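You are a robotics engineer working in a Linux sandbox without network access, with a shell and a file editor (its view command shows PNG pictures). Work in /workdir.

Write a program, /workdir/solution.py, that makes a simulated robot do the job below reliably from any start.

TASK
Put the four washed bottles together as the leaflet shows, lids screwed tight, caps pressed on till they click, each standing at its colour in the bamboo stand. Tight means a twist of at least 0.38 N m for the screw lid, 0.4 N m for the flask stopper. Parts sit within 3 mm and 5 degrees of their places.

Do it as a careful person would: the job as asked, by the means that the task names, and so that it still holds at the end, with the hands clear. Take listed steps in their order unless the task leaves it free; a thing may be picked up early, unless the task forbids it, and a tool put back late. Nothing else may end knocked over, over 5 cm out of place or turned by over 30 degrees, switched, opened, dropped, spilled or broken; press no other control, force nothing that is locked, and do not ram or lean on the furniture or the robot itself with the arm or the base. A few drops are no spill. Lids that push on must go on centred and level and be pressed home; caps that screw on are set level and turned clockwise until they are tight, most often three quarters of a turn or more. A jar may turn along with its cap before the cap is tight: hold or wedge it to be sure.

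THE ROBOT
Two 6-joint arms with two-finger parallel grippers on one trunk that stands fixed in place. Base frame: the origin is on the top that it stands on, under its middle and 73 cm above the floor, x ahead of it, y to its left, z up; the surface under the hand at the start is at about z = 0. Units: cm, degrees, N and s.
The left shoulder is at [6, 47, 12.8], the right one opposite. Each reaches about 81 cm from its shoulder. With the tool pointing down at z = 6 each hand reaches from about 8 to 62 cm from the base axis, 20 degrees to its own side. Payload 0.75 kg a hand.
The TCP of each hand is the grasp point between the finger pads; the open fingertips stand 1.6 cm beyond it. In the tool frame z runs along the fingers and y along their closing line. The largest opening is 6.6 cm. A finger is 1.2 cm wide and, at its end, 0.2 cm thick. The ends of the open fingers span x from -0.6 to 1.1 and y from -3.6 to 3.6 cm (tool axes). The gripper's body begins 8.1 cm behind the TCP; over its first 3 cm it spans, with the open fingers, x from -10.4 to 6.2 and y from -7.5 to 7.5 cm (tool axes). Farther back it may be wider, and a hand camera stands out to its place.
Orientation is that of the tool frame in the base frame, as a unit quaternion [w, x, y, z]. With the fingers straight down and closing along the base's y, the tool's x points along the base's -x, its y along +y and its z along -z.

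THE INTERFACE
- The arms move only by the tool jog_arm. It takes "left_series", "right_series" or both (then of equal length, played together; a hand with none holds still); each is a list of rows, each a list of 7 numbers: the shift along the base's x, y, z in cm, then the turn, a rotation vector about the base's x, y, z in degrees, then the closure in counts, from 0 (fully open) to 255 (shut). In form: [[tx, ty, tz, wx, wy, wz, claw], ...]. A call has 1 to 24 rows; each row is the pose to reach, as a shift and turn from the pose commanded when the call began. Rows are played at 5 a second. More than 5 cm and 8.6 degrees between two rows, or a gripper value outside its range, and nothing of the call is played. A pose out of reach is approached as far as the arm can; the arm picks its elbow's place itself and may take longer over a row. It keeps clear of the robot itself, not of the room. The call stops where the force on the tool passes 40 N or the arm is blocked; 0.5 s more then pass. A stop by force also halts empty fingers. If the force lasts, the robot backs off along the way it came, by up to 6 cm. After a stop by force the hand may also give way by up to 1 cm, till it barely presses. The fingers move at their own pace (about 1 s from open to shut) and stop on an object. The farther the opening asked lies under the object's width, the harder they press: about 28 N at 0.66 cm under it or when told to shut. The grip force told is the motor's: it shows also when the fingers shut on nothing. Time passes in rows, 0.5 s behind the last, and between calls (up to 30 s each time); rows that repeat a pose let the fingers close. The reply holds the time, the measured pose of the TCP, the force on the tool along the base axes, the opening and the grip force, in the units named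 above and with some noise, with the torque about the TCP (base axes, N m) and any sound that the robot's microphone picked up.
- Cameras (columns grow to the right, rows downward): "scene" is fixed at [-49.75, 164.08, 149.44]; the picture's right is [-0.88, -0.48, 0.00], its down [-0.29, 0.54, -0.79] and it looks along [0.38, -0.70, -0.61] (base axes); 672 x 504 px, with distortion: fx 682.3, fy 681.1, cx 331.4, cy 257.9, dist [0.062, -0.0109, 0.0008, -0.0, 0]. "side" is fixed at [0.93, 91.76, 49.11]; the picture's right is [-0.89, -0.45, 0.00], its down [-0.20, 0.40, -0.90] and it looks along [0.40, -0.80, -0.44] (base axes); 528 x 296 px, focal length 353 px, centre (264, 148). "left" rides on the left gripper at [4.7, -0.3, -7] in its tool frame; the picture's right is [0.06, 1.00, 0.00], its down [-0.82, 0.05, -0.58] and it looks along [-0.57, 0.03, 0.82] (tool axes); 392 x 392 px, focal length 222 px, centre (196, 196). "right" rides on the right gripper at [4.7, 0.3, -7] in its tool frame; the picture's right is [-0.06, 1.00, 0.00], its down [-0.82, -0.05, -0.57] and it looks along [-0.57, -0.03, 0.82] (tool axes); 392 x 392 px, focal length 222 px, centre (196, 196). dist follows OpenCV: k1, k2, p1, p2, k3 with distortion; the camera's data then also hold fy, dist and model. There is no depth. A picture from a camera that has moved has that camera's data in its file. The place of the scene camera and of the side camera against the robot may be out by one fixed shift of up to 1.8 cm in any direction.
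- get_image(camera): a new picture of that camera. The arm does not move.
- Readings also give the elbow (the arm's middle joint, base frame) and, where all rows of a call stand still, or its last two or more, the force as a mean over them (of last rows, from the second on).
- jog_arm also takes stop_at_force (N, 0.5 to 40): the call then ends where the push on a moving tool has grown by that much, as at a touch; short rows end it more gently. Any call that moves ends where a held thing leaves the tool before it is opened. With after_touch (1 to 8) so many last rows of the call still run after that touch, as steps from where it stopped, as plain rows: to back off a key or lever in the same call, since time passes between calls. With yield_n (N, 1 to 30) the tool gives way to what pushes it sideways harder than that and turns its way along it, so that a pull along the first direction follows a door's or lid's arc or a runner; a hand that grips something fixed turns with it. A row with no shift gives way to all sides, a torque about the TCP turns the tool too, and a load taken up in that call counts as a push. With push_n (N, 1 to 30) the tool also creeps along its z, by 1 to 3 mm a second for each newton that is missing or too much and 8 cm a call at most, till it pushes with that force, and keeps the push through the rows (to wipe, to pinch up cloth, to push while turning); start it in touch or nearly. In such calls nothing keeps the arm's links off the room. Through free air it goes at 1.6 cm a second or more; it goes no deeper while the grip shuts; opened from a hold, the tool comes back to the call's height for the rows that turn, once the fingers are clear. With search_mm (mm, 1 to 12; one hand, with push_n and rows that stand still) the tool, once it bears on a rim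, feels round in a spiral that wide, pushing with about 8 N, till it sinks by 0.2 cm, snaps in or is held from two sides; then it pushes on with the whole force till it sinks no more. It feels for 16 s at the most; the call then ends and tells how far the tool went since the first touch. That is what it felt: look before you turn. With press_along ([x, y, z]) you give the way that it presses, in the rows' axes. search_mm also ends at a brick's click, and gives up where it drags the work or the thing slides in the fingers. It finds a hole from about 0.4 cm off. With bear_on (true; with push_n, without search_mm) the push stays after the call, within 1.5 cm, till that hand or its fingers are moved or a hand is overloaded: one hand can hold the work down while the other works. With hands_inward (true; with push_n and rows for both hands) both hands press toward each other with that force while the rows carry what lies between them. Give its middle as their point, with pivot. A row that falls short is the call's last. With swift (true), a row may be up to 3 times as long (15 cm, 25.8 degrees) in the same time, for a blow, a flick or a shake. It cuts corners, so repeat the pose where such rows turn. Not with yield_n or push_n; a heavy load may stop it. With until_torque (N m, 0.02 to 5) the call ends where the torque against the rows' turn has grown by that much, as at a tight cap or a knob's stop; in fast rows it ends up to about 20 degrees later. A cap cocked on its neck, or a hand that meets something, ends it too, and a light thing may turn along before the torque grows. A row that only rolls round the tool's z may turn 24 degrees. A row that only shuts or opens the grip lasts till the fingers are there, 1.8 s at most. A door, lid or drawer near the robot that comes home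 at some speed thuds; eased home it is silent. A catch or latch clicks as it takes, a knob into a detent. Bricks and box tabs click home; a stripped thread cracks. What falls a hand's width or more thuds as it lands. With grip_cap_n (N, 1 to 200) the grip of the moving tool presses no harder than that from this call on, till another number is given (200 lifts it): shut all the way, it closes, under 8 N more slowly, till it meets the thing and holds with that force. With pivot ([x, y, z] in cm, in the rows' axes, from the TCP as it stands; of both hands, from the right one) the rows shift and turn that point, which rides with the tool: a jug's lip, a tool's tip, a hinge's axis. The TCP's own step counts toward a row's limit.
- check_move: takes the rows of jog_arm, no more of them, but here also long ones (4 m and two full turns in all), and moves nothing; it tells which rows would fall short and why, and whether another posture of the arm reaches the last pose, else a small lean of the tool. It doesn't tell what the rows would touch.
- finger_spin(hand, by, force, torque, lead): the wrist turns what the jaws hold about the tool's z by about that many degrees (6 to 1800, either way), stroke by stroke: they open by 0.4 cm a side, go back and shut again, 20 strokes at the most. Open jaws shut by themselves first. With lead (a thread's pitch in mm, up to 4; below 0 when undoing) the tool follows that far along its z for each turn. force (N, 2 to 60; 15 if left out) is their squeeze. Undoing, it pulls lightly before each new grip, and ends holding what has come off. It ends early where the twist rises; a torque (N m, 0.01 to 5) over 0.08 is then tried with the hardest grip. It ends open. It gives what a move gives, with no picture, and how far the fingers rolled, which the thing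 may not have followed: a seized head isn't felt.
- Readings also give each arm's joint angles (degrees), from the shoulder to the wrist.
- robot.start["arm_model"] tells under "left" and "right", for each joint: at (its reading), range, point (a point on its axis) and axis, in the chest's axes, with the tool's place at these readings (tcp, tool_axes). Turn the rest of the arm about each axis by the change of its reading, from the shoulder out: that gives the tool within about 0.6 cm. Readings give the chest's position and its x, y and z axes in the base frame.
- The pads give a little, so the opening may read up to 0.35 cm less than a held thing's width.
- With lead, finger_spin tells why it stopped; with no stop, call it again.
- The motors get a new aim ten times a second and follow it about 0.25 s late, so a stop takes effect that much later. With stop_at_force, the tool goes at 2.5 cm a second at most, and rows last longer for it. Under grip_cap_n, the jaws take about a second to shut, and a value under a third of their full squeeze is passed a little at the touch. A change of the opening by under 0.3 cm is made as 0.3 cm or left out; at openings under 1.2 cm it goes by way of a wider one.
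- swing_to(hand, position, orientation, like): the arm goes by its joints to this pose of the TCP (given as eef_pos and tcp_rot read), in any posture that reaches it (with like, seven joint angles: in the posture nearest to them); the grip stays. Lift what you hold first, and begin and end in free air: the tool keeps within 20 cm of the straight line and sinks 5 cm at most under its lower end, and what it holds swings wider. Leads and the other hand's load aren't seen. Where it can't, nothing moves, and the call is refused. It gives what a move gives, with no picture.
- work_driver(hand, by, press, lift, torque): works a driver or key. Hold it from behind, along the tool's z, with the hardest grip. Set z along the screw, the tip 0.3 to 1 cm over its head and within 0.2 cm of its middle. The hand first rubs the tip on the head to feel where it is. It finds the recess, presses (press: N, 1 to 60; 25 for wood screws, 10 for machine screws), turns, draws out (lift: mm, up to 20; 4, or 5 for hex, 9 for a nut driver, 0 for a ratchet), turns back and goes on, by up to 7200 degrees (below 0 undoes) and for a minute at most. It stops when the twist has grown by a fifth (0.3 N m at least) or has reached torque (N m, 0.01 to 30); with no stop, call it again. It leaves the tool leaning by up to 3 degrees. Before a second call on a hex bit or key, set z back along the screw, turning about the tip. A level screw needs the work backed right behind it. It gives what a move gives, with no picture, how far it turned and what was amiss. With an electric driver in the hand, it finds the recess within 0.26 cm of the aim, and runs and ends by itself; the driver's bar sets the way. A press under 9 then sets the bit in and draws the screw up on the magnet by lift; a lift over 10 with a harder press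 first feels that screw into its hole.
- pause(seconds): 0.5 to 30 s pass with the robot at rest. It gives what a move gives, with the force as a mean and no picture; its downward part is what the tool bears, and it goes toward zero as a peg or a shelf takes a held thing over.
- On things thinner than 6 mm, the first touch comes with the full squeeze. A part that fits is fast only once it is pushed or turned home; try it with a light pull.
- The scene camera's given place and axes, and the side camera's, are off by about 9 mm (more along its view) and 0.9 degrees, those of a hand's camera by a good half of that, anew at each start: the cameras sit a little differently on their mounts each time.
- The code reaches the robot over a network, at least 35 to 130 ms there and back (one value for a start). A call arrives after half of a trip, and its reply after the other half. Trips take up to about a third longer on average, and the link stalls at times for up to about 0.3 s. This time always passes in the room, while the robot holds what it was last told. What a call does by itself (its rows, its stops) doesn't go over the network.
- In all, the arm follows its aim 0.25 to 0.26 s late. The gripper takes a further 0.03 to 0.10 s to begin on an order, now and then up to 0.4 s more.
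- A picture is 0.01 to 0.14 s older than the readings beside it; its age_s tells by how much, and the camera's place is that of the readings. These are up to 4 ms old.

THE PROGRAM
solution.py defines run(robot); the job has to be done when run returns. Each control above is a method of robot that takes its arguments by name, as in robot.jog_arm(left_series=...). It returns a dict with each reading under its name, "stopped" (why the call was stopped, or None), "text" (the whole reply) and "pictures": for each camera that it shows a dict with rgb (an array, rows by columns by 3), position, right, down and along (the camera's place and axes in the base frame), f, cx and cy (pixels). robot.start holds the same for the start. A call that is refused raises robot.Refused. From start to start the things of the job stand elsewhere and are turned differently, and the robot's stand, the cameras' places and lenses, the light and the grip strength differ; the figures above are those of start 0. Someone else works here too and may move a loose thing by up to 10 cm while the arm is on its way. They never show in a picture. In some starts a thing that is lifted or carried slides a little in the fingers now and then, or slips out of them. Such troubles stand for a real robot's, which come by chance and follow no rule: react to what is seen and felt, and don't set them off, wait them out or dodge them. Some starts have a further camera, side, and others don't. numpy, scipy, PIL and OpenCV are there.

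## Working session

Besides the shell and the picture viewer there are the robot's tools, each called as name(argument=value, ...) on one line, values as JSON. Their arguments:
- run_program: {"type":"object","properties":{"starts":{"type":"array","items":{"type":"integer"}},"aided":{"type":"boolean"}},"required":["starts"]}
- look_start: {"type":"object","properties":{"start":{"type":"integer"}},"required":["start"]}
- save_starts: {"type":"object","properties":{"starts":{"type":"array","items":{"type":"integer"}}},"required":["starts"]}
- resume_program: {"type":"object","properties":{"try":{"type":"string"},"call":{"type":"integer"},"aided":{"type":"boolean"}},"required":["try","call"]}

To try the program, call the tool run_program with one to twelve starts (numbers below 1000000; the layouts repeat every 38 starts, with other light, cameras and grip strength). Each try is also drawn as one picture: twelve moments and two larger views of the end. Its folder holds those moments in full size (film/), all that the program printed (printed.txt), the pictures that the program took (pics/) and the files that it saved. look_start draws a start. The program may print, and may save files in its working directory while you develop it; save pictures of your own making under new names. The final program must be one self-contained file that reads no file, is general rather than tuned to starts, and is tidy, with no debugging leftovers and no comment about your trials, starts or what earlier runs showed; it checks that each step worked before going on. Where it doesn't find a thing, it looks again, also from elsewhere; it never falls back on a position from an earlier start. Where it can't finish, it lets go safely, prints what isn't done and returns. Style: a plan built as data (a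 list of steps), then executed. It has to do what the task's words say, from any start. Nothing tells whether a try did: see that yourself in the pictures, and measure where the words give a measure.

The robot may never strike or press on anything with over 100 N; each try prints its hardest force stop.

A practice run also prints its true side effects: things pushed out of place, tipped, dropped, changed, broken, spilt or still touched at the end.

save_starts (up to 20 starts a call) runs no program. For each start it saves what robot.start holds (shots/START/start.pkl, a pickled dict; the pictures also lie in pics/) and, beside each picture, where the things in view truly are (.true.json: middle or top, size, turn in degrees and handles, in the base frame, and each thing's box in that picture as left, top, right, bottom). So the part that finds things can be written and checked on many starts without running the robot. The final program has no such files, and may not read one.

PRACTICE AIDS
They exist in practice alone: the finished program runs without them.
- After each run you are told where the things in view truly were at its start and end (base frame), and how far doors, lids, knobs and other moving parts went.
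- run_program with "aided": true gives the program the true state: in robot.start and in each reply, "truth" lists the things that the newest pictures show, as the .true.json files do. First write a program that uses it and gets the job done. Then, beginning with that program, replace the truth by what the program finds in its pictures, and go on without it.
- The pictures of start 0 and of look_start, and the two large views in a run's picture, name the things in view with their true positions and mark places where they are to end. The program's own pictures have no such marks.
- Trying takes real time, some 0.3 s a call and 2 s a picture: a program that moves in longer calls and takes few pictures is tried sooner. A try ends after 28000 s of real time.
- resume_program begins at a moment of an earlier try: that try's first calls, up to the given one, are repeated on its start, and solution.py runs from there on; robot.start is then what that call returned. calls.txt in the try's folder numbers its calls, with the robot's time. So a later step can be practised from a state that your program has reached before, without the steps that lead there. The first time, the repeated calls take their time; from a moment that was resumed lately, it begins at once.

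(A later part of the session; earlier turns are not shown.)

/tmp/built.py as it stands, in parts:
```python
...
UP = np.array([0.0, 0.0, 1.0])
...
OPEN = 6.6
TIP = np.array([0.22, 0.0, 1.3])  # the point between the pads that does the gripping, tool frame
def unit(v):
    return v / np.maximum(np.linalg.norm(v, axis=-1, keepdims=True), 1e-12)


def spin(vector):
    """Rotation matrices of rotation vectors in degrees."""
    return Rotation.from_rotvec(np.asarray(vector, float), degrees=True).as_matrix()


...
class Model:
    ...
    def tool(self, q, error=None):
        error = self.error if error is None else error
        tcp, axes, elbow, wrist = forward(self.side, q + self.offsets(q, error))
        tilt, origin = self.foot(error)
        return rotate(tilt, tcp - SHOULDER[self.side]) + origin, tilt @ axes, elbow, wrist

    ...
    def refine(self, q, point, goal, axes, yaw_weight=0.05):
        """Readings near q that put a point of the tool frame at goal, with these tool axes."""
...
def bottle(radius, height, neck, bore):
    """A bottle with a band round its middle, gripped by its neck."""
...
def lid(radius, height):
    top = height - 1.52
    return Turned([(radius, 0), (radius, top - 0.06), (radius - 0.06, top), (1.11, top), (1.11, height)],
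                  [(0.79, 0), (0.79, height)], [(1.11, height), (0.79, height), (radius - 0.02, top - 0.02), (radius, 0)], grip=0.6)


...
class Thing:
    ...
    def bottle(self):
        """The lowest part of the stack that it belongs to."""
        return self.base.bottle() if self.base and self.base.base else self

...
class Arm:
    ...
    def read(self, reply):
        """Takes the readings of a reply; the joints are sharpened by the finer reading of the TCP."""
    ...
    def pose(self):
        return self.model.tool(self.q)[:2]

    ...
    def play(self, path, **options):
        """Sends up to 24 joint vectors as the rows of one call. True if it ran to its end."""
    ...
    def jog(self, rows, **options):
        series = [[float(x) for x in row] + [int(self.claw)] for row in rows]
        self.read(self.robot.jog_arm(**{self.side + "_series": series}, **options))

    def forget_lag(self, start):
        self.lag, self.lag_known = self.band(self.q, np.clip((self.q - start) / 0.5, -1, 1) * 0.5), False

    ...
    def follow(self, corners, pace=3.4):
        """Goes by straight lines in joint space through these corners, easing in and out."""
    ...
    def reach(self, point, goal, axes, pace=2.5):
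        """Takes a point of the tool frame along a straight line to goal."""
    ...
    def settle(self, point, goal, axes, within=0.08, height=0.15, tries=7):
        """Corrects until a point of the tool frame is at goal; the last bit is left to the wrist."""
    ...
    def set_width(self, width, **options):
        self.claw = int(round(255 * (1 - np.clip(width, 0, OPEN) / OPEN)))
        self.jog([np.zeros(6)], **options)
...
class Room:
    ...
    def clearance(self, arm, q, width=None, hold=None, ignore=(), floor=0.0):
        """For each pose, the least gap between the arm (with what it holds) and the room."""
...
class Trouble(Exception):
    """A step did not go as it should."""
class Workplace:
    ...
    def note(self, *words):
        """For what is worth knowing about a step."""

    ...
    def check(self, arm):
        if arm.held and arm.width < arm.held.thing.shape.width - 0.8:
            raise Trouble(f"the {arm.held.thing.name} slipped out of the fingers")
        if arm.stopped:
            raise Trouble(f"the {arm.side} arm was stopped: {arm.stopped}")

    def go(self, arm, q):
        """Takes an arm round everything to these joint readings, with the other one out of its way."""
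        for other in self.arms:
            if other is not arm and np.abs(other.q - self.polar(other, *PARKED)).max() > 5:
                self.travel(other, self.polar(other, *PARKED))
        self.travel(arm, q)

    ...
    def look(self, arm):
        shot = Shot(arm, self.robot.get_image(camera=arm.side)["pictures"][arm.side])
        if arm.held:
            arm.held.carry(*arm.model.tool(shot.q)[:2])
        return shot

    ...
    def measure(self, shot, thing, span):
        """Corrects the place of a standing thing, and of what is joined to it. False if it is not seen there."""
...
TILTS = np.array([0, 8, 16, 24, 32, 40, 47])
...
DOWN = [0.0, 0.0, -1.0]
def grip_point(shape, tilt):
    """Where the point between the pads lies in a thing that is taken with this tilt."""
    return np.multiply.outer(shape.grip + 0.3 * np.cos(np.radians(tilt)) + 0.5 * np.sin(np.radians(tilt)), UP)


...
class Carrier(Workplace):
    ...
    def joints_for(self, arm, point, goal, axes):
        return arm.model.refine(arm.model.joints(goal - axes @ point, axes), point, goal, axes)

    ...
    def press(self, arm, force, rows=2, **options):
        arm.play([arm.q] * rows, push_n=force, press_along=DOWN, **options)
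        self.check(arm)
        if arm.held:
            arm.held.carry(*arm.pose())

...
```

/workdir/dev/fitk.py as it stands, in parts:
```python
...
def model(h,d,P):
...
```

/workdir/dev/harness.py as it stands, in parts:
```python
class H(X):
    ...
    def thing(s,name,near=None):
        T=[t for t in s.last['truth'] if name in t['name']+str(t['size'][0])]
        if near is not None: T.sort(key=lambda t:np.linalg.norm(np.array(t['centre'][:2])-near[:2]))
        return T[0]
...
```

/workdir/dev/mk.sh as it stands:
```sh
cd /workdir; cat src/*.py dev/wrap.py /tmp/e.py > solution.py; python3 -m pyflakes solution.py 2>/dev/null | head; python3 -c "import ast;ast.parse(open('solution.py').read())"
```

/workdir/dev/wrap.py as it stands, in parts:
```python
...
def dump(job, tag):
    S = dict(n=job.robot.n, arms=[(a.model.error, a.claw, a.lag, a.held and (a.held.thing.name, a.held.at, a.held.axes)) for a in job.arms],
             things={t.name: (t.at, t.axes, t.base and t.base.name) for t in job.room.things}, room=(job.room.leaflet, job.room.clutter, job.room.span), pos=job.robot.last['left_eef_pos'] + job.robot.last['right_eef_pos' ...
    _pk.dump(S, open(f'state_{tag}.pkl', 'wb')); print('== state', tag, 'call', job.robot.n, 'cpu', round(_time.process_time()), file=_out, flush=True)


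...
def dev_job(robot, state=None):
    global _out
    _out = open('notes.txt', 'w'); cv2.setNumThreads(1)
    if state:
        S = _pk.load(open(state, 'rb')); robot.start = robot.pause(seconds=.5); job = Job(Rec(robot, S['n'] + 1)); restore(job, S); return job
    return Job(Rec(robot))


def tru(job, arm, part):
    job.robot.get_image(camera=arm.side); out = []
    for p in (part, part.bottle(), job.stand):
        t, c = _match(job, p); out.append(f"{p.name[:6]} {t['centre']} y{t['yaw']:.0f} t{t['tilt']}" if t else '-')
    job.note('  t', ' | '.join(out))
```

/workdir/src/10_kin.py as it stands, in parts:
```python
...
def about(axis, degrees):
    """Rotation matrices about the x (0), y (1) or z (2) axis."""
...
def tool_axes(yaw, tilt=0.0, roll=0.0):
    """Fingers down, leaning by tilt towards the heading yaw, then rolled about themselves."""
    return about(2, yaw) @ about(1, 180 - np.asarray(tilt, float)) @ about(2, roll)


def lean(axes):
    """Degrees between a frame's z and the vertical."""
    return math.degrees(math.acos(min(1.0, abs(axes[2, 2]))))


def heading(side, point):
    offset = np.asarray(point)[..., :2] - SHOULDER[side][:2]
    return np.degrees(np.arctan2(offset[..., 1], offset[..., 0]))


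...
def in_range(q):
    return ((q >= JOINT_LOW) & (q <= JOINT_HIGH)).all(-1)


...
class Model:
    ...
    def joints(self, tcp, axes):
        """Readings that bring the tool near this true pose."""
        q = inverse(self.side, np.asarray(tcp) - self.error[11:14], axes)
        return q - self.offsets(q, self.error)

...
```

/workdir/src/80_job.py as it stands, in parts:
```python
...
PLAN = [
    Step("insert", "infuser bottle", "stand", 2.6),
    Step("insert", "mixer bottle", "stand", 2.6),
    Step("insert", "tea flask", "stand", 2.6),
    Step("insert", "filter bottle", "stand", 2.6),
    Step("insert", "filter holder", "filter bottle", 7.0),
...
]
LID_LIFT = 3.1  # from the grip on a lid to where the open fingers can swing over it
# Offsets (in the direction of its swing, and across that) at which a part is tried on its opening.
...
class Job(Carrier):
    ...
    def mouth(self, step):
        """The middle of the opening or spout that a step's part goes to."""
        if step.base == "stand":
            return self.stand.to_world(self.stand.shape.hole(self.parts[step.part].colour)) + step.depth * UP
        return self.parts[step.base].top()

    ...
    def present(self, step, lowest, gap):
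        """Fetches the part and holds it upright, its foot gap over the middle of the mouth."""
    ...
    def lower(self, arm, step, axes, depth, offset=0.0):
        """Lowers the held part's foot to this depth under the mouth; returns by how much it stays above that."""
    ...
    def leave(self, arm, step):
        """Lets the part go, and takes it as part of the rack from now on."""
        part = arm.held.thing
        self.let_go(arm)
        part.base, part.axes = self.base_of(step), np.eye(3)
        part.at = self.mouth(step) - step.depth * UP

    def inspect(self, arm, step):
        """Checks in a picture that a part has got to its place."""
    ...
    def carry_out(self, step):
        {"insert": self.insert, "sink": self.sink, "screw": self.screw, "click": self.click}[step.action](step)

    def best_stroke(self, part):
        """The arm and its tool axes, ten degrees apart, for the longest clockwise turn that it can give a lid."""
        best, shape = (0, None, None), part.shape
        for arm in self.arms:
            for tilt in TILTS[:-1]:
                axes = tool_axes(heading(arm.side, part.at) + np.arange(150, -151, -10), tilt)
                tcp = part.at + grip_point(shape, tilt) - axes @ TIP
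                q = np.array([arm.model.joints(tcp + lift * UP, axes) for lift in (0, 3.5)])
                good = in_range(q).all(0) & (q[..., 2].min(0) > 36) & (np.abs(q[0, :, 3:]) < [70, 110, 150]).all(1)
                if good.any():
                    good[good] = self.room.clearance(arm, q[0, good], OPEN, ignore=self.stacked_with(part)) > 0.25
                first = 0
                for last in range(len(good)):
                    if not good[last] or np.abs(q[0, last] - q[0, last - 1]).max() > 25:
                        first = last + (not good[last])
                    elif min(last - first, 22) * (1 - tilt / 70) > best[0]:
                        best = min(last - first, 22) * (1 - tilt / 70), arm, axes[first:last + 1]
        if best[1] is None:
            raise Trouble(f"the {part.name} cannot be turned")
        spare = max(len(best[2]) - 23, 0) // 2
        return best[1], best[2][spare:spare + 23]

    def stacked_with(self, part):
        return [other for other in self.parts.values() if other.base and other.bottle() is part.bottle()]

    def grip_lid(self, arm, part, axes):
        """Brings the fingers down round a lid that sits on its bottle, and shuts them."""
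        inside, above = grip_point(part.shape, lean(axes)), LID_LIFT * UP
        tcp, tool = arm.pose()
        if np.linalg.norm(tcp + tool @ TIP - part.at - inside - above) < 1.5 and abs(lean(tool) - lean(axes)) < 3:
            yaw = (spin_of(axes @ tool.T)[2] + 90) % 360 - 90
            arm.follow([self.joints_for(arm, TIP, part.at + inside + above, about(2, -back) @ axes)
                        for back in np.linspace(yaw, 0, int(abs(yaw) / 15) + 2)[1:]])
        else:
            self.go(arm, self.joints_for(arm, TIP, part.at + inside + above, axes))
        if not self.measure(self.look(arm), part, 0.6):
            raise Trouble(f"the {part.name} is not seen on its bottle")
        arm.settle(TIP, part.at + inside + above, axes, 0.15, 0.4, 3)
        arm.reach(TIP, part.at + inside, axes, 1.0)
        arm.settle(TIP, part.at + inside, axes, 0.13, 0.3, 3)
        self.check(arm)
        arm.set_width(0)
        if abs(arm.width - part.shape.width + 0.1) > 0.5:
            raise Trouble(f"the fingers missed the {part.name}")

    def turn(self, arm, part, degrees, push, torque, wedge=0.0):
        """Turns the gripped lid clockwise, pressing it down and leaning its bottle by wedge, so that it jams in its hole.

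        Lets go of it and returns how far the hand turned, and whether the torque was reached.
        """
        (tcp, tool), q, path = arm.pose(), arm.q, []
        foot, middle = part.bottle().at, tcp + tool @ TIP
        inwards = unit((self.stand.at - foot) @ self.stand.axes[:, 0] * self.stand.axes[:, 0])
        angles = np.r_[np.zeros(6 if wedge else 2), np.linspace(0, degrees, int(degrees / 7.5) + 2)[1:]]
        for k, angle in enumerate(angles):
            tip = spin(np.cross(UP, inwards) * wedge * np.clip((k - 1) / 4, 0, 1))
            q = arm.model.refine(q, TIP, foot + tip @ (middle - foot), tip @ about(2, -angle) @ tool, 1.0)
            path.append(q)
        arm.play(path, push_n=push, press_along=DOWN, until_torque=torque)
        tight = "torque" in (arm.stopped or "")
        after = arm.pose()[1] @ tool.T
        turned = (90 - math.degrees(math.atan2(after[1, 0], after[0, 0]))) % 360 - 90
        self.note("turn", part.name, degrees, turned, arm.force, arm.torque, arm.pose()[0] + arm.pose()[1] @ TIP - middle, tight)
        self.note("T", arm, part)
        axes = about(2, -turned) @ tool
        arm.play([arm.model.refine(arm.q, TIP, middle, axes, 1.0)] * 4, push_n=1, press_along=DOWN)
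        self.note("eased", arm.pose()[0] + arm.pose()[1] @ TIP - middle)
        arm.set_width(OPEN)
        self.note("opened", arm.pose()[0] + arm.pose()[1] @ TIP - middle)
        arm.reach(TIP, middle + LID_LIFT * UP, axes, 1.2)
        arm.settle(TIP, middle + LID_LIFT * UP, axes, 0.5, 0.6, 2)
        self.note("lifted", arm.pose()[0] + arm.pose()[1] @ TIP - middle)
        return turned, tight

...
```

```bash
cd /workdir; python3 - <<'E'
p='src/80_job.py'; s=open(p).read()
s=s.replace("LID_LIFT = 3.1","LID_LIFT = 4.3")
old=s[s.index("        arm.play([arm.model.refine(arm.q, TIP, middle, axes, 1.0)] * 4"):s.index("        return turned, tight")]
new='''        if wedge:
            arm.play([arm.model.refine(arm.q, TIP, middle, axes, 1.0)] * 3, push_n=2, press_along=DOWN)
        arm.set_width(OPEN)
        self.note("opened", arm.pose()[0] + arm.pose()[1] @ TIP - middle)
        arm.reach(TIP, middle + LID_LIFT * UP, axes, 1.5)
        arm.settle(TIP, middle + LID_LIFT * UP, axes, 0.5, 0.5, 3)
'''
s=s.replace(old,new); open(p,'w').write(s)
E
cat > /tmp/e.py <<'E'
TRU=True
def run(robot):
    job=dev_job(robot,'/workdir/runs/026_start11/state_gre.pkl')
    try:
        for step in [PLAN[14],PLAN[11]]:
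            part=job.parts[step.part]; total=500*(step is PLAN[14]); job.note('STEP',part.name)
            while total<440:
                arm,axes=job.best_stroke(part); job.grip_lid(arm,part,axes[0])
                if total==0: tru(job,arm,part)
                t,stop=job.turn(arm,part,min(10*(len(axes)-1),150),10,0.4); total+=t
            dump(job,step.part[:3])
            for push,wedge in ((10,0),(15,0),(20,0),(10,6),(10,8),(15,7)):
                arm,axes=job.best_stroke(part); job.grip_lid(arm,part,axes[len(axes)//2-3]); job.note('push,wedge',push,wedge)
                job.turn(arm,part,60,push,1.0,wedge)
    except Exception: print(_tb.format_exc()[-300:])
E
sh dev/mk.sh; cat > dev/nt.sh <<'E'
grep -vE " held | measure " /workdir/runs/$1/notes.txt | cut -c12-190 | sed 's/bamboo//; s/  */ /g; s/| stand/| S/' | awk '/^ ?(eased|opened|lifted|t )/{printf " %s", $0; next}{printf "\n%s", $0}' | cut -c1-${2:-260}
E
```

```text
(no output)
```

resume_program(try="026_start11", call=505, aided=true)

```text
start 11: the program ran to its end; ended at 900 s after 178 calls; force stops 0; side effects: none; picture: runs/027_start11/film.png
truly, at the start (base frame, cm): bamboo bottle stand middle [43.3, 11.1, 1.7], turned 80.0 degrees; infuser bottle middle [44.9, 37.9, 8.0], turned -15.0 degrees; fruit basket middle [41.9, -13.4, 4.9], turned 97.0 degrees; pip sieve middle [26.4, 7.9, 1.3], turned 58.0 degrees; mixer bottle middle [52.0, -27.7, 7.5], turned 108.0 degrees; wire mixing ball middle [29.9, 18.3, 1.8], turned 174.0 degrees; strainer middle [43.3, -30.5, 1.3], turned -35.0 degrees; tea flask middle [66.8, 50.0, 8.3], turned -132.0 degrees; tea basket middle [31.1, 39.2, 3.6], turned 142.0 degrees; filter bottle middle [56.1, -18.6, 8.5],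 turned 37.0 degrees; filter holder middle [55.3, 51.6, 4.1], turned -45.0 degrees; carbon filter middle [28.5, -27.4, 2.6], turned -174.0 degrees; screw lid middle [32.4, -15.8, 2.3], turned 13.0 degrees; spout cap middle [31.1, 27.4, 1.0], turned -131.0 degrees; screw lid middle [20.9, 44.4, 2.2], turned -55.0 degrees; spout cap middle [20.0, 10.3, 1.0], turned 71.0 degrees
truly, at the end (base frame, cm): bamboo bottle stand middle [43.3, 11.1, 1.7], turned 80.0 degrees; infuser bottle middle [40.5, -2.2, 8.8], turned -122.0 degrees; mixer bottle middle [42.3, 6.6, 8.3], turned 141.0 degrees; tea flask middle [43.7, 15.7, 9.1], turned -175.0 degrees; filter bottle middle [45.5, 24.6, 9.3], turned 179.0 degrees; filter holder middle [45.5, 24.6, 14.9], turned -74.0 degrees; carbon filter middle [45.5, 24.6, 18.0], turned -101.0 degrees; screw lid middle [40.5, -2.2, 17.8], turned -145.0 degrees; spout cap middle [31.1, 27.4, 1.0], turned -131.0 degrees; screw lid middle [42.3, 6.6, 17.2], turned -109.0 degrees; spout cap middle [20.0, 10.3, 1.0], turned 71.0 degrees; flask stopper middle [43.7, 15.7, 17.9], turned -13.0 degrees; flask cup middle [22.2, 55.4, 1.7], turned 133.0 degrees; screw lid middle [45.5, 24.6, 18.8], turned -154.0 degrees; spout cap middle [30.8, -3.4, 1.0], turned 9.0 degrees; leaflet middle [66.0, 12.4, 13.3], turned -90.0 degrees
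```

```bash
cd /workdir; sh dev/nt.sh 027_start11
```

```text
 STEP green lid
e call 506 cpu 1
 push,wedge 10 0
 turn green lid 60 58.76 [-5.00 -9.60 11.00] [-0.08 -0.17 0.32] [0.41 0.06 -0.02] False  t green [40.8, -1.9, 17.8] y153 t1 | infuse [40.7, -2.0, 8.8] y173 t1 | S [43.3, 11.1, 1.7] y80 t0  opened [0.19 0.24 -1.83]
 push,wedge 15 0
 turn green lid 60 58.93 [-4.70 -10.80 15.50] [-0.12 -0.21 0.36] [0.36 -0.12 -0.03] False  t green [40.7, -1.9, 17.8] y94 t0 | infuse [40.6, -1.9, 8.8] y115 t0 | S [43.3, 11.1, 1.7] y80 t0  opened [-0.11 0.03 -3.03]
 push,wedge 20 0
 turn green lid 60 58.13 [-6.20 -12.50 19.50] [-0.27 -0.14 0.44] [0.54 -0.03 -0.01] False  t green [41.0, -1.9, 17.8] y36 t1 | infuse [40.8, -2.0, 8.8] y57 t1 | S [43.3, 11.1, 1.7] y80 t0  opened [0.05 0.22 -3.45]
 push,wedge 10 6
 turn green lid 60 59.45 [-3.50 -9.80 13.30] [0.00 -0.07 0.41] [0.78 1.29 0.17] False  t green [41.3, -0.5, 17.9] y-24 t6 | infuse [40.9, -1.4, 9.0] y-3 t6 | S [43.3, 11.1, 1.7] y80 t0  opened [0.11 -0.05 -0.02]
 push,wedge 10 8
 turn green lid 60 59.59 [-3.00 -9.20 11.70] [0.11 -0.18 0.41] [0.89 1.92 0.18] False  t green [41.1, 0.0, 17.9] y-83 t8 | infuse [40.8, -1.2, 9.1] y-61 t8 | S [43.3, 11.1, 1.7] y80 t0  opened [-0.41 0.07 -0.44]
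 push,wedge 15 7
 turn green lid 60 59.08 [-5.40 -12.90 17.70] [-0.17 0.05 0.50] [0.98 1.54 0.17] False  t green [41.4, -0.5, 17.9] y-144 t6 | infuse [40.9, -1.4, 9.0] y-120 t6 | S [43.3, 11.1, 1.7] y80 t0  opened [-0.71 0.31 -0.91]
 STEP yellow lid  t yellow [45.4, 24.4, 19.3] y-64 t0 | filter [45.4, 24.5, 9.3] y172 t0 | S [43.3, 11.1, 1.7] y80 t0
 turn yellow lid 150 149.41 [-3.20 0.40 12.30] [-0.25 0.24 0.06] [0.04 -0.37 -0.21] False  t yellow [45.2, 24.4, 19.1] y146 t1 | filter [45.3, 24.4, 9.3] y169 t1 | S [43.3, 11.1, 1.7] y80 t0  opened [0.12 -0.41 -0.21]
opped in row 4 (left hand): the torque grew by the amount asked; the 
 turn yellow lid 150 4.74 [-1.70 0.80 0.10] [-0.21 -0.20 -0.03] [-0.04 -0.08 -0.00] True  t yellow [45.4, 24.3, 19.1] y142 t0 | filter [45.4, 24.4, 9.3] y169 t0 | S [43.3, 11.1, 1.7] y80 t0  opened [-0.09 -0.05 0.02]
 turn yellow lid 150 149.40 [-2.30 0.30 14.50] [-0.25 0.35 0.04] [0.05 -0.41 -0.19] False  t yellow [45.3, 24.3, 19.0] y-7 t1 | filter [45.4, 24.4, 9.3] y167 t1 | S [43.3, 11.1, 1.7] y80 t0  opened [0.10 -0.41 -0.20]
 turn yellow lid 150 149.55 [3.60 -3.20 12.50] [-0.39 0.16 0.07] [0.10 -0.39 -0.29] False  t yellow [45.2, 24.4, 18.8] y-158 t1 | filter [45.4, 24.4, 9.3] y165 t1 | S [43.3, 11.1, 1.7] y80 t0  opened [0.11 -0.40 -0.28]
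l call 617 cpu 3
 push,wedge 10 0
 turn yellow lid 60 58.91 [0.00 0.00 13.70] [-0.08 0.41 0.25] [0.17 -0.26 -0.04] False  t yellow [45.6, 24.3, 18.8] y143 t1 | filter [45.5, 24.5, 9.3] y113 t1 | S [43.3, 11.1, 1.7] y80 t0  opened [0.17 -0.28 -0.03]
 push,wedge 15 0
 turn yellow lid 60 59.13 [-0.70 -0.90 16.90] [-0.21 0.32 0.26] [0.09 -0.37 -0.08] False  t yellow [45.6, 24.3, 18.8] y84 t1 | filter [45.5, 24.5, 9.3] y54 t1 | S [43.3, 11.1, 1.7] y80 t0  opened [0.09 -0.37 -0.06]
 push,wedge 20 0
 turn yellow lid 60 58.91 [3.90 -4.50 22.80] [-0.16 0.43 0.20] [-0.03 -0.43 -0.18] False  t yellow [45.3, 24.4, 18.8] y26 t0 | filter [45.3, 24.4, 9.3] y-4 t0 | S [43.3, 11.1, 1.7] y80 t0  opened [-0.00 -0.47 -0.16]
 push,wedge 10 6
 turn yellow lid 60 58.78 [-5.60 3.80 12.00] [-0.17 -0.07 0.22] [-0.16 -1.76 0.09] False  t yellow [45.1, 22.7, 18.9] y-33 t6 | filter [45.3, 23.7, 9.5] y-61 t6 | S [43.3, 11.1, 1.7] y80 t0  opened [0.11 -0.01 -0.05]
 push,wedge 10 8
 turn yellow lid 60 58.28 [-3.60 1.10 14.60] [-0.07 0.25 0.34] [-0.28 -2.38 0.07] False  t yellow [45.0, 22.1, 18.9] y-93 t8 | filter [45.2, 23.5, 9.5] y-121 t8 | S [43.3, 11.1, 1.7] y80 t0  opened [0.02 0.06 -0.18]
 push,wedge 15 7
 turn yellow lid 60 58.21 [-5.70 2.40 17.10] [-0.33 0.15 0.33] [-0.20 -2.27 0.07] False  t yellow [45.0, 22.4, 18.9] y-152 t7 | filter [45.3, 23.6, 9.5] y-180 t7 | S [43.3, 11.1, 1.7] y80 t0  opened [-0.16 0.30 -0.16]
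```

```bash
cd /workdir; python3 - <<'E'
p='src/80_job.py'; s=open(p).read()
s=s.replace("inwards = unit((self.stand.at - foot) @ self.stand.axes[:, 0] * self.stand.axes[:, 0])","inwards = -np.sign(self.stand.axes[0, 1]) * self.stand.axes[:, 1]")
s=s.replace("after = arm.pose()[1] @ tool.T\n","after = arm.pose()[1] @ tool.T\n        after = spin(np.degrees(np.cross(after[:, 2], UP))) @ after\n")
open(p,'w').write(s)
E
cat > /tmp/e.py <<'E'
TRU=True
def run(robot):
    job=dev_job(robot,'/workdir/runs/027_start11/state_yel.pkl')
    try:
        for step in [PLAN[11],PLAN[14]]:
            part=job.parts[step.part]; job.note('STEP',part.name)
            for push,wedge in ((12,9),(12,11),(12,13),(12,15)):
                arm,axes=job.best_stroke(part); job.grip_lid(arm,part,axes[len(axes)//2-3]); job.note('push,wedge',push,wedge)
                job.turn(arm,part,45,push,1.0,wedge)
    except Exception: print(_tb.format_exc()[-300:])
E
sh dev/mk.sh
```

```text
(no output)
```

resume_program(try="027_start11", call=617, aided=true)

```text
start 11: the program ran to its end; ended at 933 s after 88 calls; force stops 0; side effects: none; picture: runs/028_start11/film.png
truly, at the start (base frame, cm): bamboo bottle stand middle [43.3, 11.1, 1.7], turned 80.0 degrees; infuser bottle middle [44.9, 37.9, 8.0], turned -15.0 degrees; fruit basket middle [41.9, -13.4, 4.9], turned 97.0 degrees; pip sieve middle [26.4, 7.9, 1.3], turned 58.0 degrees; mixer bottle middle [52.0, -27.7, 7.5], turned 108.0 degrees; wire mixing ball middle [29.9, 18.3, 1.8], turned 174.0 degrees; strainer middle [43.3, -30.5, 1.3], turned -35.0 degrees; tea flask middle [66.8, 50.0, 8.3], turned -132.0 degrees; tea basket middle [31.1, 39.2, 3.6], turned 142.0 degrees; filter bottle middle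 [56.1, -18.6, 8.5], turned 37.0 degrees; filter holder middle [55.3, 51.6, 4.1], turned -45.0 degrees; carbon filter middle [28.5, -27.4, 2.6], turned -174.0 degrees; screw lid middle [32.4, -15.8, 2.3], turned 13.0 degrees; spout cap middle [31.1, 27.4, 1.0], turned -131.0 degrees; screw lid middle [20.9, 44.4, 2.2], turned -55.0 degrees; spout cap middle [20.0, 10.3, 1.0], turned 71.0 degrees
truly, at the end (base frame, cm): bamboo bottle stand middle [43.3, 11.1, 1.7], turned 80.0 degrees; infuser bottle middle [40.7, -2.0, 8.8], turned 139.0 degrees; pip sieve middle [40.5, -2.0, 18.3], turned -128.0 degrees; mixer bottle middle [42.3, 6.6, 8.3], turned 141.0 degrees; tea flask middle [43.7, 15.7, 9.1], turned -176.0 degrees; filter bottle middle [45.3, 24.4, 9.3], turned 58.0 degrees; filter holder middle [45.4, 24.4, 14.9], turned 166.0 degrees; carbon filter middle [45.4, 24.4, 18.0], turned 139.0 degrees; screw lid middle [40.7, -2.0, 17.8], turned 110.0 degrees; spout cap middle [31.1, 27.4, 1.0], turned -131.0 degrees; screw lid middle [42.3, 6.6, 17.2], turned -109.0 degrees; spout cap middle [20.0, 10.3, 1.0], turned 71.0 degrees; flask stopper middle [43.7, 15.7, 17.9], turned -13.0 degrees; flask cup middle [22.2, 55.4, 1.7], turned 133.0 degrees; screw lid middle [45.3, 24.4, 18.8], turned 82.0 degrees; spout cap middle [30.8, -3.4, 1.0], turned 9.0 degrees
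```

```bash
cd /workdir; sh dev/nt.sh 028_start11
```

```text
 STEP yellow lid
 push,wedge 12 9
 turn yellow lid 45 43.75 [-2.10 0.60 15.50] [-0.17 0.33 0.29] [-2.27 0.11 0.15] False  t yellow [43.0, 24.6, 18.9] y158 t8 | filter [44.3, 24.5, 9.5] y127 t8 | S [43.3, 11.1, 1.7] y80 t0  opened [0.11 -0.13 -0.07]
 push,wedge 12 11
 turn yellow lid 45 42.95 [-6.80 3.90 15.30] [-0.23 0.25 0.35] [-2.75 0.25 0.10] False  t yellow [42.4, 24.9, 18.9] y113 t11 | filter [44.1, 24.6, 9.6] y87 t11 | S [43.3, 11.1, 1.7] y80 t0  opened [0.10 -0.31 -0.08]
 push,wedge 12 13
 turn yellow lid 45 40.59 [-1.10 -1.30 17.60] [-0.50 0.42 0.92] [-3.19 0.16 0.20] False  t - | filter [43.4, 24.7, 9.7] y67 t15 | S [43.2, 11.1, 1.8] y80 t2  opened [-0.13 -0.33 -0.14]
 push,wedge 12 15
 turn yellow lid 45 42.21 [-0.70 1.20 12.60] [0.19 0.04 0.76] [-3.78 0.63 -0.59] False  t yellow [42.2, 25.1, 18.9] y85 t11 | filter [44.0, 24.7, 9.6] y62 t11 | S [43.3, 11.1, 1.7] y80 t0  opened [-0.11 -0.17 -0.40]
 STEP green lid
 push,wedge 12 9
 turn green lid 45 44.23 [-2.10 -7.30 11.80] [0.07 -0.17 0.35] [-1.79 0.38 0.22] False  t green [38.4, -1.7, 17.9] y171 t9 | infuse [39.7, -2.0, 9.1] y-165 t9 | S [43.3, 11.1, 1.7] y80 t0  opened [-0.24 0.09 -2.12]
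 push,wedge 12 11
 turn green lid 45 42.54 [0.80 -7.00 12.60] [0.00 0.07 0.88] [-2.22 0.56 -0.04] False  t green [37.6, -1.9, 17.9] y144 t11 | infuse [39.4, -2.0, 9.1] y172 t11 | S [43.3, 11.1, 1.7] y80 t0  opened [-0.29 0.25 -1.84]
 push,wedge 12 13
 turn green lid 45 42.11 [0.00 -7.00 12.90] [-0.14 0.06 1.01] [-2.82 0.68 -0.11] False  t - | infuse [39.1, -2.0, 9.2] y154 t14 | S [43.3, 11.1, 1.8] y80 t1  opened [-0.19 0.09 -2.00]
 push,wedge 12 15
 turn green lid 45 43.37 [1.70 -6.40 14.00] [-0.18 -0.08 0.52] [-3.22 0.68 0.27] False  t - | infuse [38.4, -2.1, 9.3] y144 t17 | S [43.1, 11.1, 2.1] y80 t6  opened [-0.36 0.32 -1.59]
```

```bash
cd /workdir; python3 - <<'E'
p='src/80_job.py'; s=open(p).read()
old=s[s.index("    def best_stroke"):]
new='''    def stacked_with(self, part):
        return [other for other in self.parts.values() if other.base and other.bottle() is part.bottle()]

    def best_stroke(self, part, longest, wedge=np.zeros(3)):
        """The arm and its tool axes, ten degrees apart, for the best clockwise turn (up to longest) that it can give a lid.

        The turn must also be possible with the bottle leaning by the rotation vector wedge.
        """
        best, foot, count = (0, None, None), part.bottle().at, longest // 10
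        for arm in self.arms:
            for tilt in TILTS[:-1]:
                axes = tool_axes(heading(arm.side, part.at) + np.arange(150, -151, -10), tilt)
                tcp = part.at + grip_point(part.shape, tilt) - axes @ TIP
                q = np.array([arm.model.joints(foot + (tcp - foot) @ spin(wedge).T, spin(wedge) @ axes),
                              arm.model.joints(tcp, axes), arm.model.joints(tcp + LID_LIFT * UP, axes)])
                good = (in_range(q) & (q[..., 2] > 36) & (np.abs(q[..., 3:]) < [70, 110, 150]).all(-1)).all(0)
                for poses in q[:2] if good.any() else ():
                    gaps = self.room.clearance(arm, poses[good], OPEN, ignore=self.stacked_with(part))
                    good[good] = (gaps > 0.25) | (gaps.max() <= 0.25)
                first = 0
                for last in range(len(good)):
                    if not good[last] or np.abs(q[:, last] - q[:, last - 1]).max() > 25:
                        first = last + (not good[last])
                    worth = (min(last - first, count) + 0.1 * (last - first)) * (1 - tilt / 70)
                    if worth > best[0]:
                        best = worth, arm, axes[first:last + 1]
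        if best[1] is None:
            raise Trouble(f"the {part.name} cannot be turned")
        return best[1], best[2][max(len(best[2]) - count - 1, 0) // 2:][:count + 1]

    def grip_lid(self, arm, part, axes):
        """Brings the fingers down round a lid that sits on its bottle, and shuts them."""
        inside, above = grip_point(part.shape, lean(axes)), LID_LIFT * UP
        tcp, tool = arm.pose()
        if np.linalg.norm(tcp + tool @ TIP - part.at - inside - above) < 1.0 and abs(lean(tool) - lean(axes)) < 3:
            ends = [(bearing(frame) - heading(arm.side, part.at) + 180) % 360 - 180 for frame in (tool, axes)]
            arm.follow([self.joints_for(arm, TIP, part.at + inside + above, about(2, yaw) @ axes)
                        for yaw in np.linspace(ends[0] - ends[1], 0, 12)[1:]])
        else:
            self.go(arm, self.joints_for(arm, TIP, part.at + inside + above, axes))
        if not self.measure(self.look(arm), part, 0.6):
            raise Trouble(f"the {part.name} is not seen on its bottle")
        arm.reach(TIP, part.at + inside + 3.2 * UP, axes, 1.0)
        arm.settle(TIP, part.at + inside + 3.2 * UP, axes, 0.15, 0.5, 3)
        arm.reach(TIP, part.at + inside, axes, 1.0)
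        arm.settle(TIP, part.at + inside, axes, 0.13, 0.3, 3)
        self.check(arm)
        arm.set_width(0)
        if abs(arm.width - part.shape.width + 0.1) > 0.5:
            raise Trouble(f"the fingers missed the {part.name}")

    def release_lid(self, arm, middle, axes):
        arm.set_width(OPEN)
        axes = about(2, bearing(arm.pose()[1]) - bearing(axes)) @ axes
        arm.reach(TIP, middle + LID_LIFT * UP, axes, 1.5)
        arm.settle(TIP, middle + LID_LIFT * UP, axes, 0.5, 0.5, 3)

    def run_down(self, part):
        """Gives a lid one clockwise stroke, pressing on it so that the bottle stays. Returns the degrees turned."""
        arm, stroke = self.best_stroke(part, 160)
        self.grip_lid(arm, part, stroke[0])
        (tcp, tool), path, degrees = arm.pose(), [arm.q] * 2, 10 * (len(stroke) - 1)
        for angle in np.linspace(0, degrees, int(degrees / 7.6) + 2)[1:]:
            path.append(arm.model.refine(path[-1], TIP, tcp + tool @ TIP, about(2, -angle) @ tool, 1.0))
        arm.play(path, push_n=11, press_along=DOWN)
        self.check(arm)
        self.note("run down", part.name, arm.side, lean(tool), degrees, arm.torque[2], arm.pose()[0] + arm.pose()[1] @ TIP - tcp - tool @ TIP)
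        self.note("T", arm, part)
        self.release_lid(arm, tcp + tool @ TIP, stroke[0])
        return degrees

    def tighten(self, part, most):
        """Leans the bottle by up to most degrees, till it jams in its hole, and turns its lid. True if that is tight."""
        hinge = np.cross(UP, -np.sign(self.stand.axes[0, 1]) * self.stand.axes[:, 1])
        arm, stroke = self.best_stroke(part, 70, hinge * most)
        self.grip_lid(arm, part, stroke[0])
        (tcp, tool), foot, path, leaning, twist = arm.pose(), part.bottle().at, [arm.q] * 2, 9.0, 0.0
        middle = tcp + tool @ TIP
        for tip in spin(np.outer(np.linspace(0, leaning, 6)[1:], hinge)):
            path.append(arm.model.refine(path[-1], TIP, foot + tip @ (middle - foot), tip @ tool, 1.0))
        arm.play(path, push_n=12, press_along=DOWN)
        for _ in range(2 * len(stroke) - 2):
            self.check(arm)
            more = min(0.6, most - leaning) if twist < 0.5 else 0.0
            leaning += more
            axis = spin(hinge * leaning) @ UP
            arm.jog([np.r_[0, 0, 0, more * hinge - 5 * axis]], pivot=list(foot - arm.pose()[0]))
            twist = (arm.torque + np.cross(arm.pose()[1] @ -TIP, arm.force) / 100) @ axis
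            self.note("  twist", leaning, twist, arm.torque, arm.force)
            if twist > TIGHT:
                break
        self.note("T", arm, part)
        arm.forget_lag(arm.q)
        axes = about(2, bearing(spin(-hinge * leaning) @ arm.pose()[1]) - bearing(tool)) @ tool
        arm.play([arm.model.refine(arm.q, TIP, foot + tip @ (middle - foot), tip @ axes, 1.0)
                  for tip in spin(np.outer([8, 6, 4, 2, 0, 0], hinge))], push_n=3, press_along=DOWN)
        self.release_lid(arm, middle, stroke[0])
        return twist > TIGHT

    def set_on(self, step):
        """Sets a lid level on the thread of its bottle."""
        arm, axes = self.present(step, THREAD_START, 0.5)
        self.lower(arm, step, axes, THREAD_START)
        self.press(arm, 5)
        self.note("set on", arm.held.thing.at - self.mouth(step))
        self.leave(arm, replace(step, depth=THREAD_START))
        self.inspect(arm, step)

    def screw(self, step):
        part, turned = self.parts[step.part], 0
        if part.base is None:
            self.set_on(step)
        while turned < 470:
            turned += self.run_down(part)
        for most in np.linspace(12.5, 15, 8):
            if self.tighten(part, most):
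                return
            self.run_down(part)
        raise Trouble(f"the {part.name} does not get tight")

    def click(self, step):
        """Presses a cap on till it is heard to click."""
        part = self.parts[step.part]
        arm, axes = self.present(step, step.depth, 0.5)
        self.lower(arm, step, axes, step.depth - 0.5)
        for force in (3, 8, 14, 20, 26):
            self.press(arm, force, 4)
            self.note("press", part.name, force, part.at - self.mouth(step), arm.force, "click" in arm.text)
            if "click" in arm.text:
                break
        self.leave(arm, step)
        self.inspect(arm, step)
'''
s=s.replace(old,new).replace('''LID_LIFT =''','''THREAD_START = 0.8  # how far a lid sinks over its neck before it is turned
TIGHT = 0.66  # N m as read at the wrist, which leaves well over 0.4 after the joints' friction
LID_LIFT =''')
open(p,'w').write(s)
p='src/10_kin.py'; s=open(p).read()
s=s.replace('''def heading(side''','''def bearing(axes):
    """The yaw of a tool that closes along a level line."""
    return math.degrees(math.atan2(-axes[0, 1], axes[1, 1]))


def heading(side''')
open(p,'w').write(s)
E
cat > /tmp/e.py <<'E'
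TRU=True
def run(robot):
    job=dev_job(robot,'/workdir/runs/024_start11/state_15.pkl')
    try:
        for i,step in enumerate(PLAN):
            if i>=11: job.note('STEP',step.part); job.carry_out(step); dump(job,f'{i+1:02d}b')
    except Exception: print(_tb.format_exc()[-300:])
E
sh dev/mk.sh
```

```text
(no output)
```

resume_program(try="024_start11", call=453, aided=true)

```text
start 11: the program ran to its end; ended at 1040 s after 317 calls; force stops 1, the hardest at 53 N; side effects: wb red is still touched; wb red cap is still touched; picture: runs/029_start11/film.png
truly, at the start (base frame, cm): bamboo bottle stand middle [43.3, 11.1, 1.7], turned 80.0 degrees; infuser bottle middle [44.9, 37.9, 8.0], turned -15.0 degrees; fruit basket middle [41.9, -13.4, 4.9], turned 97.0 degrees; pip sieve middle [26.4, 7.9, 1.3], turned 58.0 degrees; mixer bottle middle [52.0, -27.7, 7.5], turned 108.0 degrees; wire mixing ball middle [29.9, 18.3, 1.8], turned 174.0 degrees; strainer middle [43.3, -30.5, 1.3], turned -35.0 degrees; tea flask middle [66.8, 50.0, 8.3], turned -132.0 degrees; tea basket middle [31.1, 39.2, 3.6], turned 142.0 degrees; filter bottle middle [56.1, -18.6, 8.5], turned 37.0 degrees; filter holder middle [55.3, 51.6, 4.1], turned -45.0 degrees; carbon filter middle [28.5, -27.4, 2.6], turned -174.0 degrees; screw lid middle [32.4, -15.8, 2.3], turned 13.0 degrees; spout cap middle [31.1, 27.4, 1.0], turned -131.0 degrees; screw lid middle [20.9, 44.4, 2.2], turned -55.0 degrees; spout cap middle [20.0, 10.3, 1.0], turned 71.0 degrees
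truly, at the end (base frame, cm): bamboo bottle stand middle [43.3, 11.1, 1.7], turned 80.0 degrees; infuser bottle middle [40.5, -2.2, 8.8], turned -163.0 degrees; pip sieve middle [40.7, -2.2, 18.3], turned -67.0 degrees; mixer bottle middle [42.2, 6.7, 8.3], turned 36.0 degrees; tea flask middle [31.4, 10.2, 8.4], turned 22.0 degrees; filter bottle middle [45.4, 24.4, 9.3], turned 127.0 degrees; filter holder middle [45.4, 24.4, 14.9], turned -125.0 degrees; screw lid middle [40.5, -2.2, 17.8], turned 173.0 degrees; spout cap middle [31.1, 27.4, 1.0], turned -131.0 degrees; screw lid middle [42.2, 6.7, 16.7], turned 64.0 degrees; spout cap middle [20.0, 10.3, 1.0], turned 71.0 degrees; flask stopper middle [27.2, 9.4, 15.6], turned 90.0 degrees; flask cup middle [27.1, 9.3, 15.8], turned 42.0 degrees; screw lid middle [45.4, 24.4, 18.8], turned 151.0 degrees; spout cap middle [45.4, 24.4, 20.6], turned 45.0 degrees; leaflet middle [66.0, 12.4, 13.3], turned -90.0 degrees
py", line 1295, in check
    raise Trouble(f"the {arm.side} arm was stopped: {arm.stopped}")
<run_path>.Trouble: the left arm was stopped: stopped in row 12 (left hand): the force on the tool passed its limit at 53 N (the readings are from after the stop); the commanded pose is now the measured one
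```

```bash
cd /workdir; sh dev/nt.sh 029_start11 170 | grep -vE "gripped|plan|^e call" | sed -E 's/\| S .*//; s/(twist [0-9.]+ [-0-9.]+) \[[^]]*\] \[[^]]*\]/\1/' | awk '/^ ?twist/{printf "%s;", $0; next}{printf "\n%s", $0}' | sed 's/ twist//g'
```

```text
 STEP yellow lid
 run down yellow lid left 0.21 160 0.04 [-0.32 -0.14 -0.29]  t yellow [45.2, 24.6, 19.1] y136 t1 | filter [45.3, 24.5, 9.3] y171 t1 
 run down yellow lid left 0.38 160 0.09 [-0.23 -0.17 -0.28]  t yellow [45.3, 24.6, 19.0] y-25 t1 | filter [45.4, 24.6, 9.3] y169 t1 
 run down yellow lid left 0.12 160 0.16 [-0.40 -0.22 -0.25]  t yellow [45.0, 24.4, 18.8] y174 t1 | filter [45.2, 24.4, 9.3] y143 t1  9.60 0.18; 10.20 0.22; 10.80 0.34; 11.40 0.60; 11.40 0.79  t yellow [42.2, 25.1, 18.9] y152 t11 | filter [44.0, 24.7, 9.6] y129 t11 ;
b call 503 cpu 2
 STEP stopper
 run down stopper left 0.07 160 0.05 [-0.43 -0.17 -0.19]  t stoppe [43.5, 15.9, 17.8] y-173 t1 | tea fl [43.6, 15.8, 9.1] y-177 t1 
 run down stopper left 0.08 160 0.11 [-0.12 -0.12 -0.28]  t stoppe [43.9, 15.5, 17.6] y27 t0 | tea fl [43.9, 15.5, 9.1] y176 t0 
 run down stopper left 0.19 140 0.15 [-0.17 0.02 -0.21]  t stoppe [43.9, 15.5, 17.4] y-113 t0 | tea fl [43.9, 15.5, 9.1] y175 t0 
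 run down stopper left 0.07 140 0.16 [-0.09 -0.12 -0.15]  t stoppe [43.7, 15.4, 17.4] y108 t0 | tea fl [43.7, 15.4, 9.1] y37 t0  9.60 0.45; 10.20 0.70  t stoppe [41.1, 15.9, 17.6] y102 t10 | tea fl [42.6, 15.7, 9.4] y35 t10 ;
b call 561 cpu 3
 STEP blue lid
 run down blue lid left 23.88 100 0.11 [-0.11 -0.21 -0.13]  t blue l [42.1, 6.5, 17.1] y153 t1 | mixer [42.2, 6.5, 8.3] y134 t1 
 run down blue lid left 16.11 80 0.11 [-0.18 -0.21 -0.15]  t blue l [42.2, 6.4, 17.1] y74 t1 | mixer [42.3, 6.5, 8.3] y133 t1 
 run down blue lid left 15.79 80 0.14 [-0.27 -0.18 -0.07]  t blue l [42.1, 6.4, 17.0] y-5 t1 | mixer [42.2, 6.5, 8.3] y132 t1 
 run down blue lid left 15.99 80 0.11 [-0.20 -0.30 -0.11]  t blue l [42.4, 6.4, 16.9] y-84 t1 | mixer [42.4, 6.6, 8.3] y132 t1 
 run down blue lid left 16.08 80 0.10 [-0.22 -0.31 -0.11]  t blue l [42.3, 6.5, 16.8] y-163 t1 | mixer [42.3, 6.6, 8.3] y131 t1 
 run down blue lid left 16.29 80 0.28 [-0.15 -0.17 -0.11]  t blue l [42.4, 6.6, 16.8] y119 t0 | mixer [42.4, 6.6, 8.3] y78 t0  9.60 0.18; 10.20 0.18; 10.80 0.24; 11.40 0.37; 12.00 0.43; 12.50 0.57; 12.50 0.57; 12.50 0.20; 12.50 0.20; 12.50 0.40; 12.50 0.67  t blue l [39.5, 7.1, 16.9] y67 t11 | mixer [41.1, 6.8, 8.7] y39 t11 ;
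b call 646 cpu 5
 STEP green lid
 run down green lid right 32.29 100 0.13 [0.39 -0.23 -0.10]  t green [40.8, -2.0, 18.2] y-84 t0 | infuse [40.7, -2.0, 8.8] y-60 t0 
 run down green lid right 32.19 100 0.18 [0.48 -0.14 -0.13]  t green [41.0, -2.0, 18.1] y177 t1 | infuse [40.8, -2.0, 8.8] y-62 t1 
 run down green lid right 32.19 110 0.17 [0.45 -0.19 -0.15]  t green [40.9, -2.1, 18.0] y68 t1 | infuse [40.8, -2.0, 8.8] y-65 t1 
 run down green lid right 32.14 120 0.17 [0.42 -0.19 -0.21]  t green [40.8, -2.0, 17.8] y-52 t0 | infuse [40.8, -2.0, 8.8] y-67 t0 
 run down green lid right 31.91 120 0.31 [0.26 -0.15 -0.06]  t green [40.9, -2.0, 17.8] y-171 t1 | infuse [40.8, -2.0, 8.8] y-151 t1  9.60 -0.01; 10.20 0.45; 10.80 0.53; 10.80 0.83  t green [37.5, -1.6, 17.9] y174 t12 | infuse [39.4, -1.9, 9.1] y-161 t12 ;
b call 714 cpu 6
 STEP yellow cap
 lower yellow cap [0.11 -0.09 0.13] [1.30 -0.50 3.00]
 press yellow cap 3 [0.21 -0.19 -0.96] [3.30 -2.70 9.50] False
 press yellow cap 8 [0.31 -0.22 -1.04] [0.50 -0.60 6.20] False
 press yellow cap 14 [0.37 -0.26 -1.36] [2.10 -0.60 14.50] False
ne heard: snap
 press yellow cap 20 [0.56 -0.40 -1.54] [2.00 -0.80 19.70] False
 press yellow cap 26 [0.89 -0.55 -1.57] [3.00 -1.70 29.20] False
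 inspect yellow cap [0.02 0.01 -0.02] 2.41 0.40 47.13 0.52 | true [0.10 -0.62 0.14] tilt 1 yaw 45.0
b call 742 cpu 8
 STEP red cup
 lower red cup [0.12 0.01 -0.12] [7.40 -5.60 2.30]
 press red cup 3 [0.19 -0.10 -2.86] [5.00 -3.60 8.80] False
 press red cup 8 [0.20 -0.12 -2.87] [3.30 -2.30 9.30] False
 press red cup 14 [0.24 -0.17 -2.93] [2.80 -3.00 14.80] False
ne heard: snap
 press red cup 20 [0.37 -0.33 -3.10] [2.30 -1.40 20.90] False
 press red cup 26 [0.60 -0.51 -3.17] [2.50 -2.10 29.10] False
 inspect red cup [0.09 0.01 -0.00] 1.10 0.55 59.41 0.68 | true [-0.12 -0.45 0.22] tilt 0 yaw 49.0
b call 768 cpu 10
 STEP blue cap
opped in row 12 (left hand): the force on the tool passed its limit 
```

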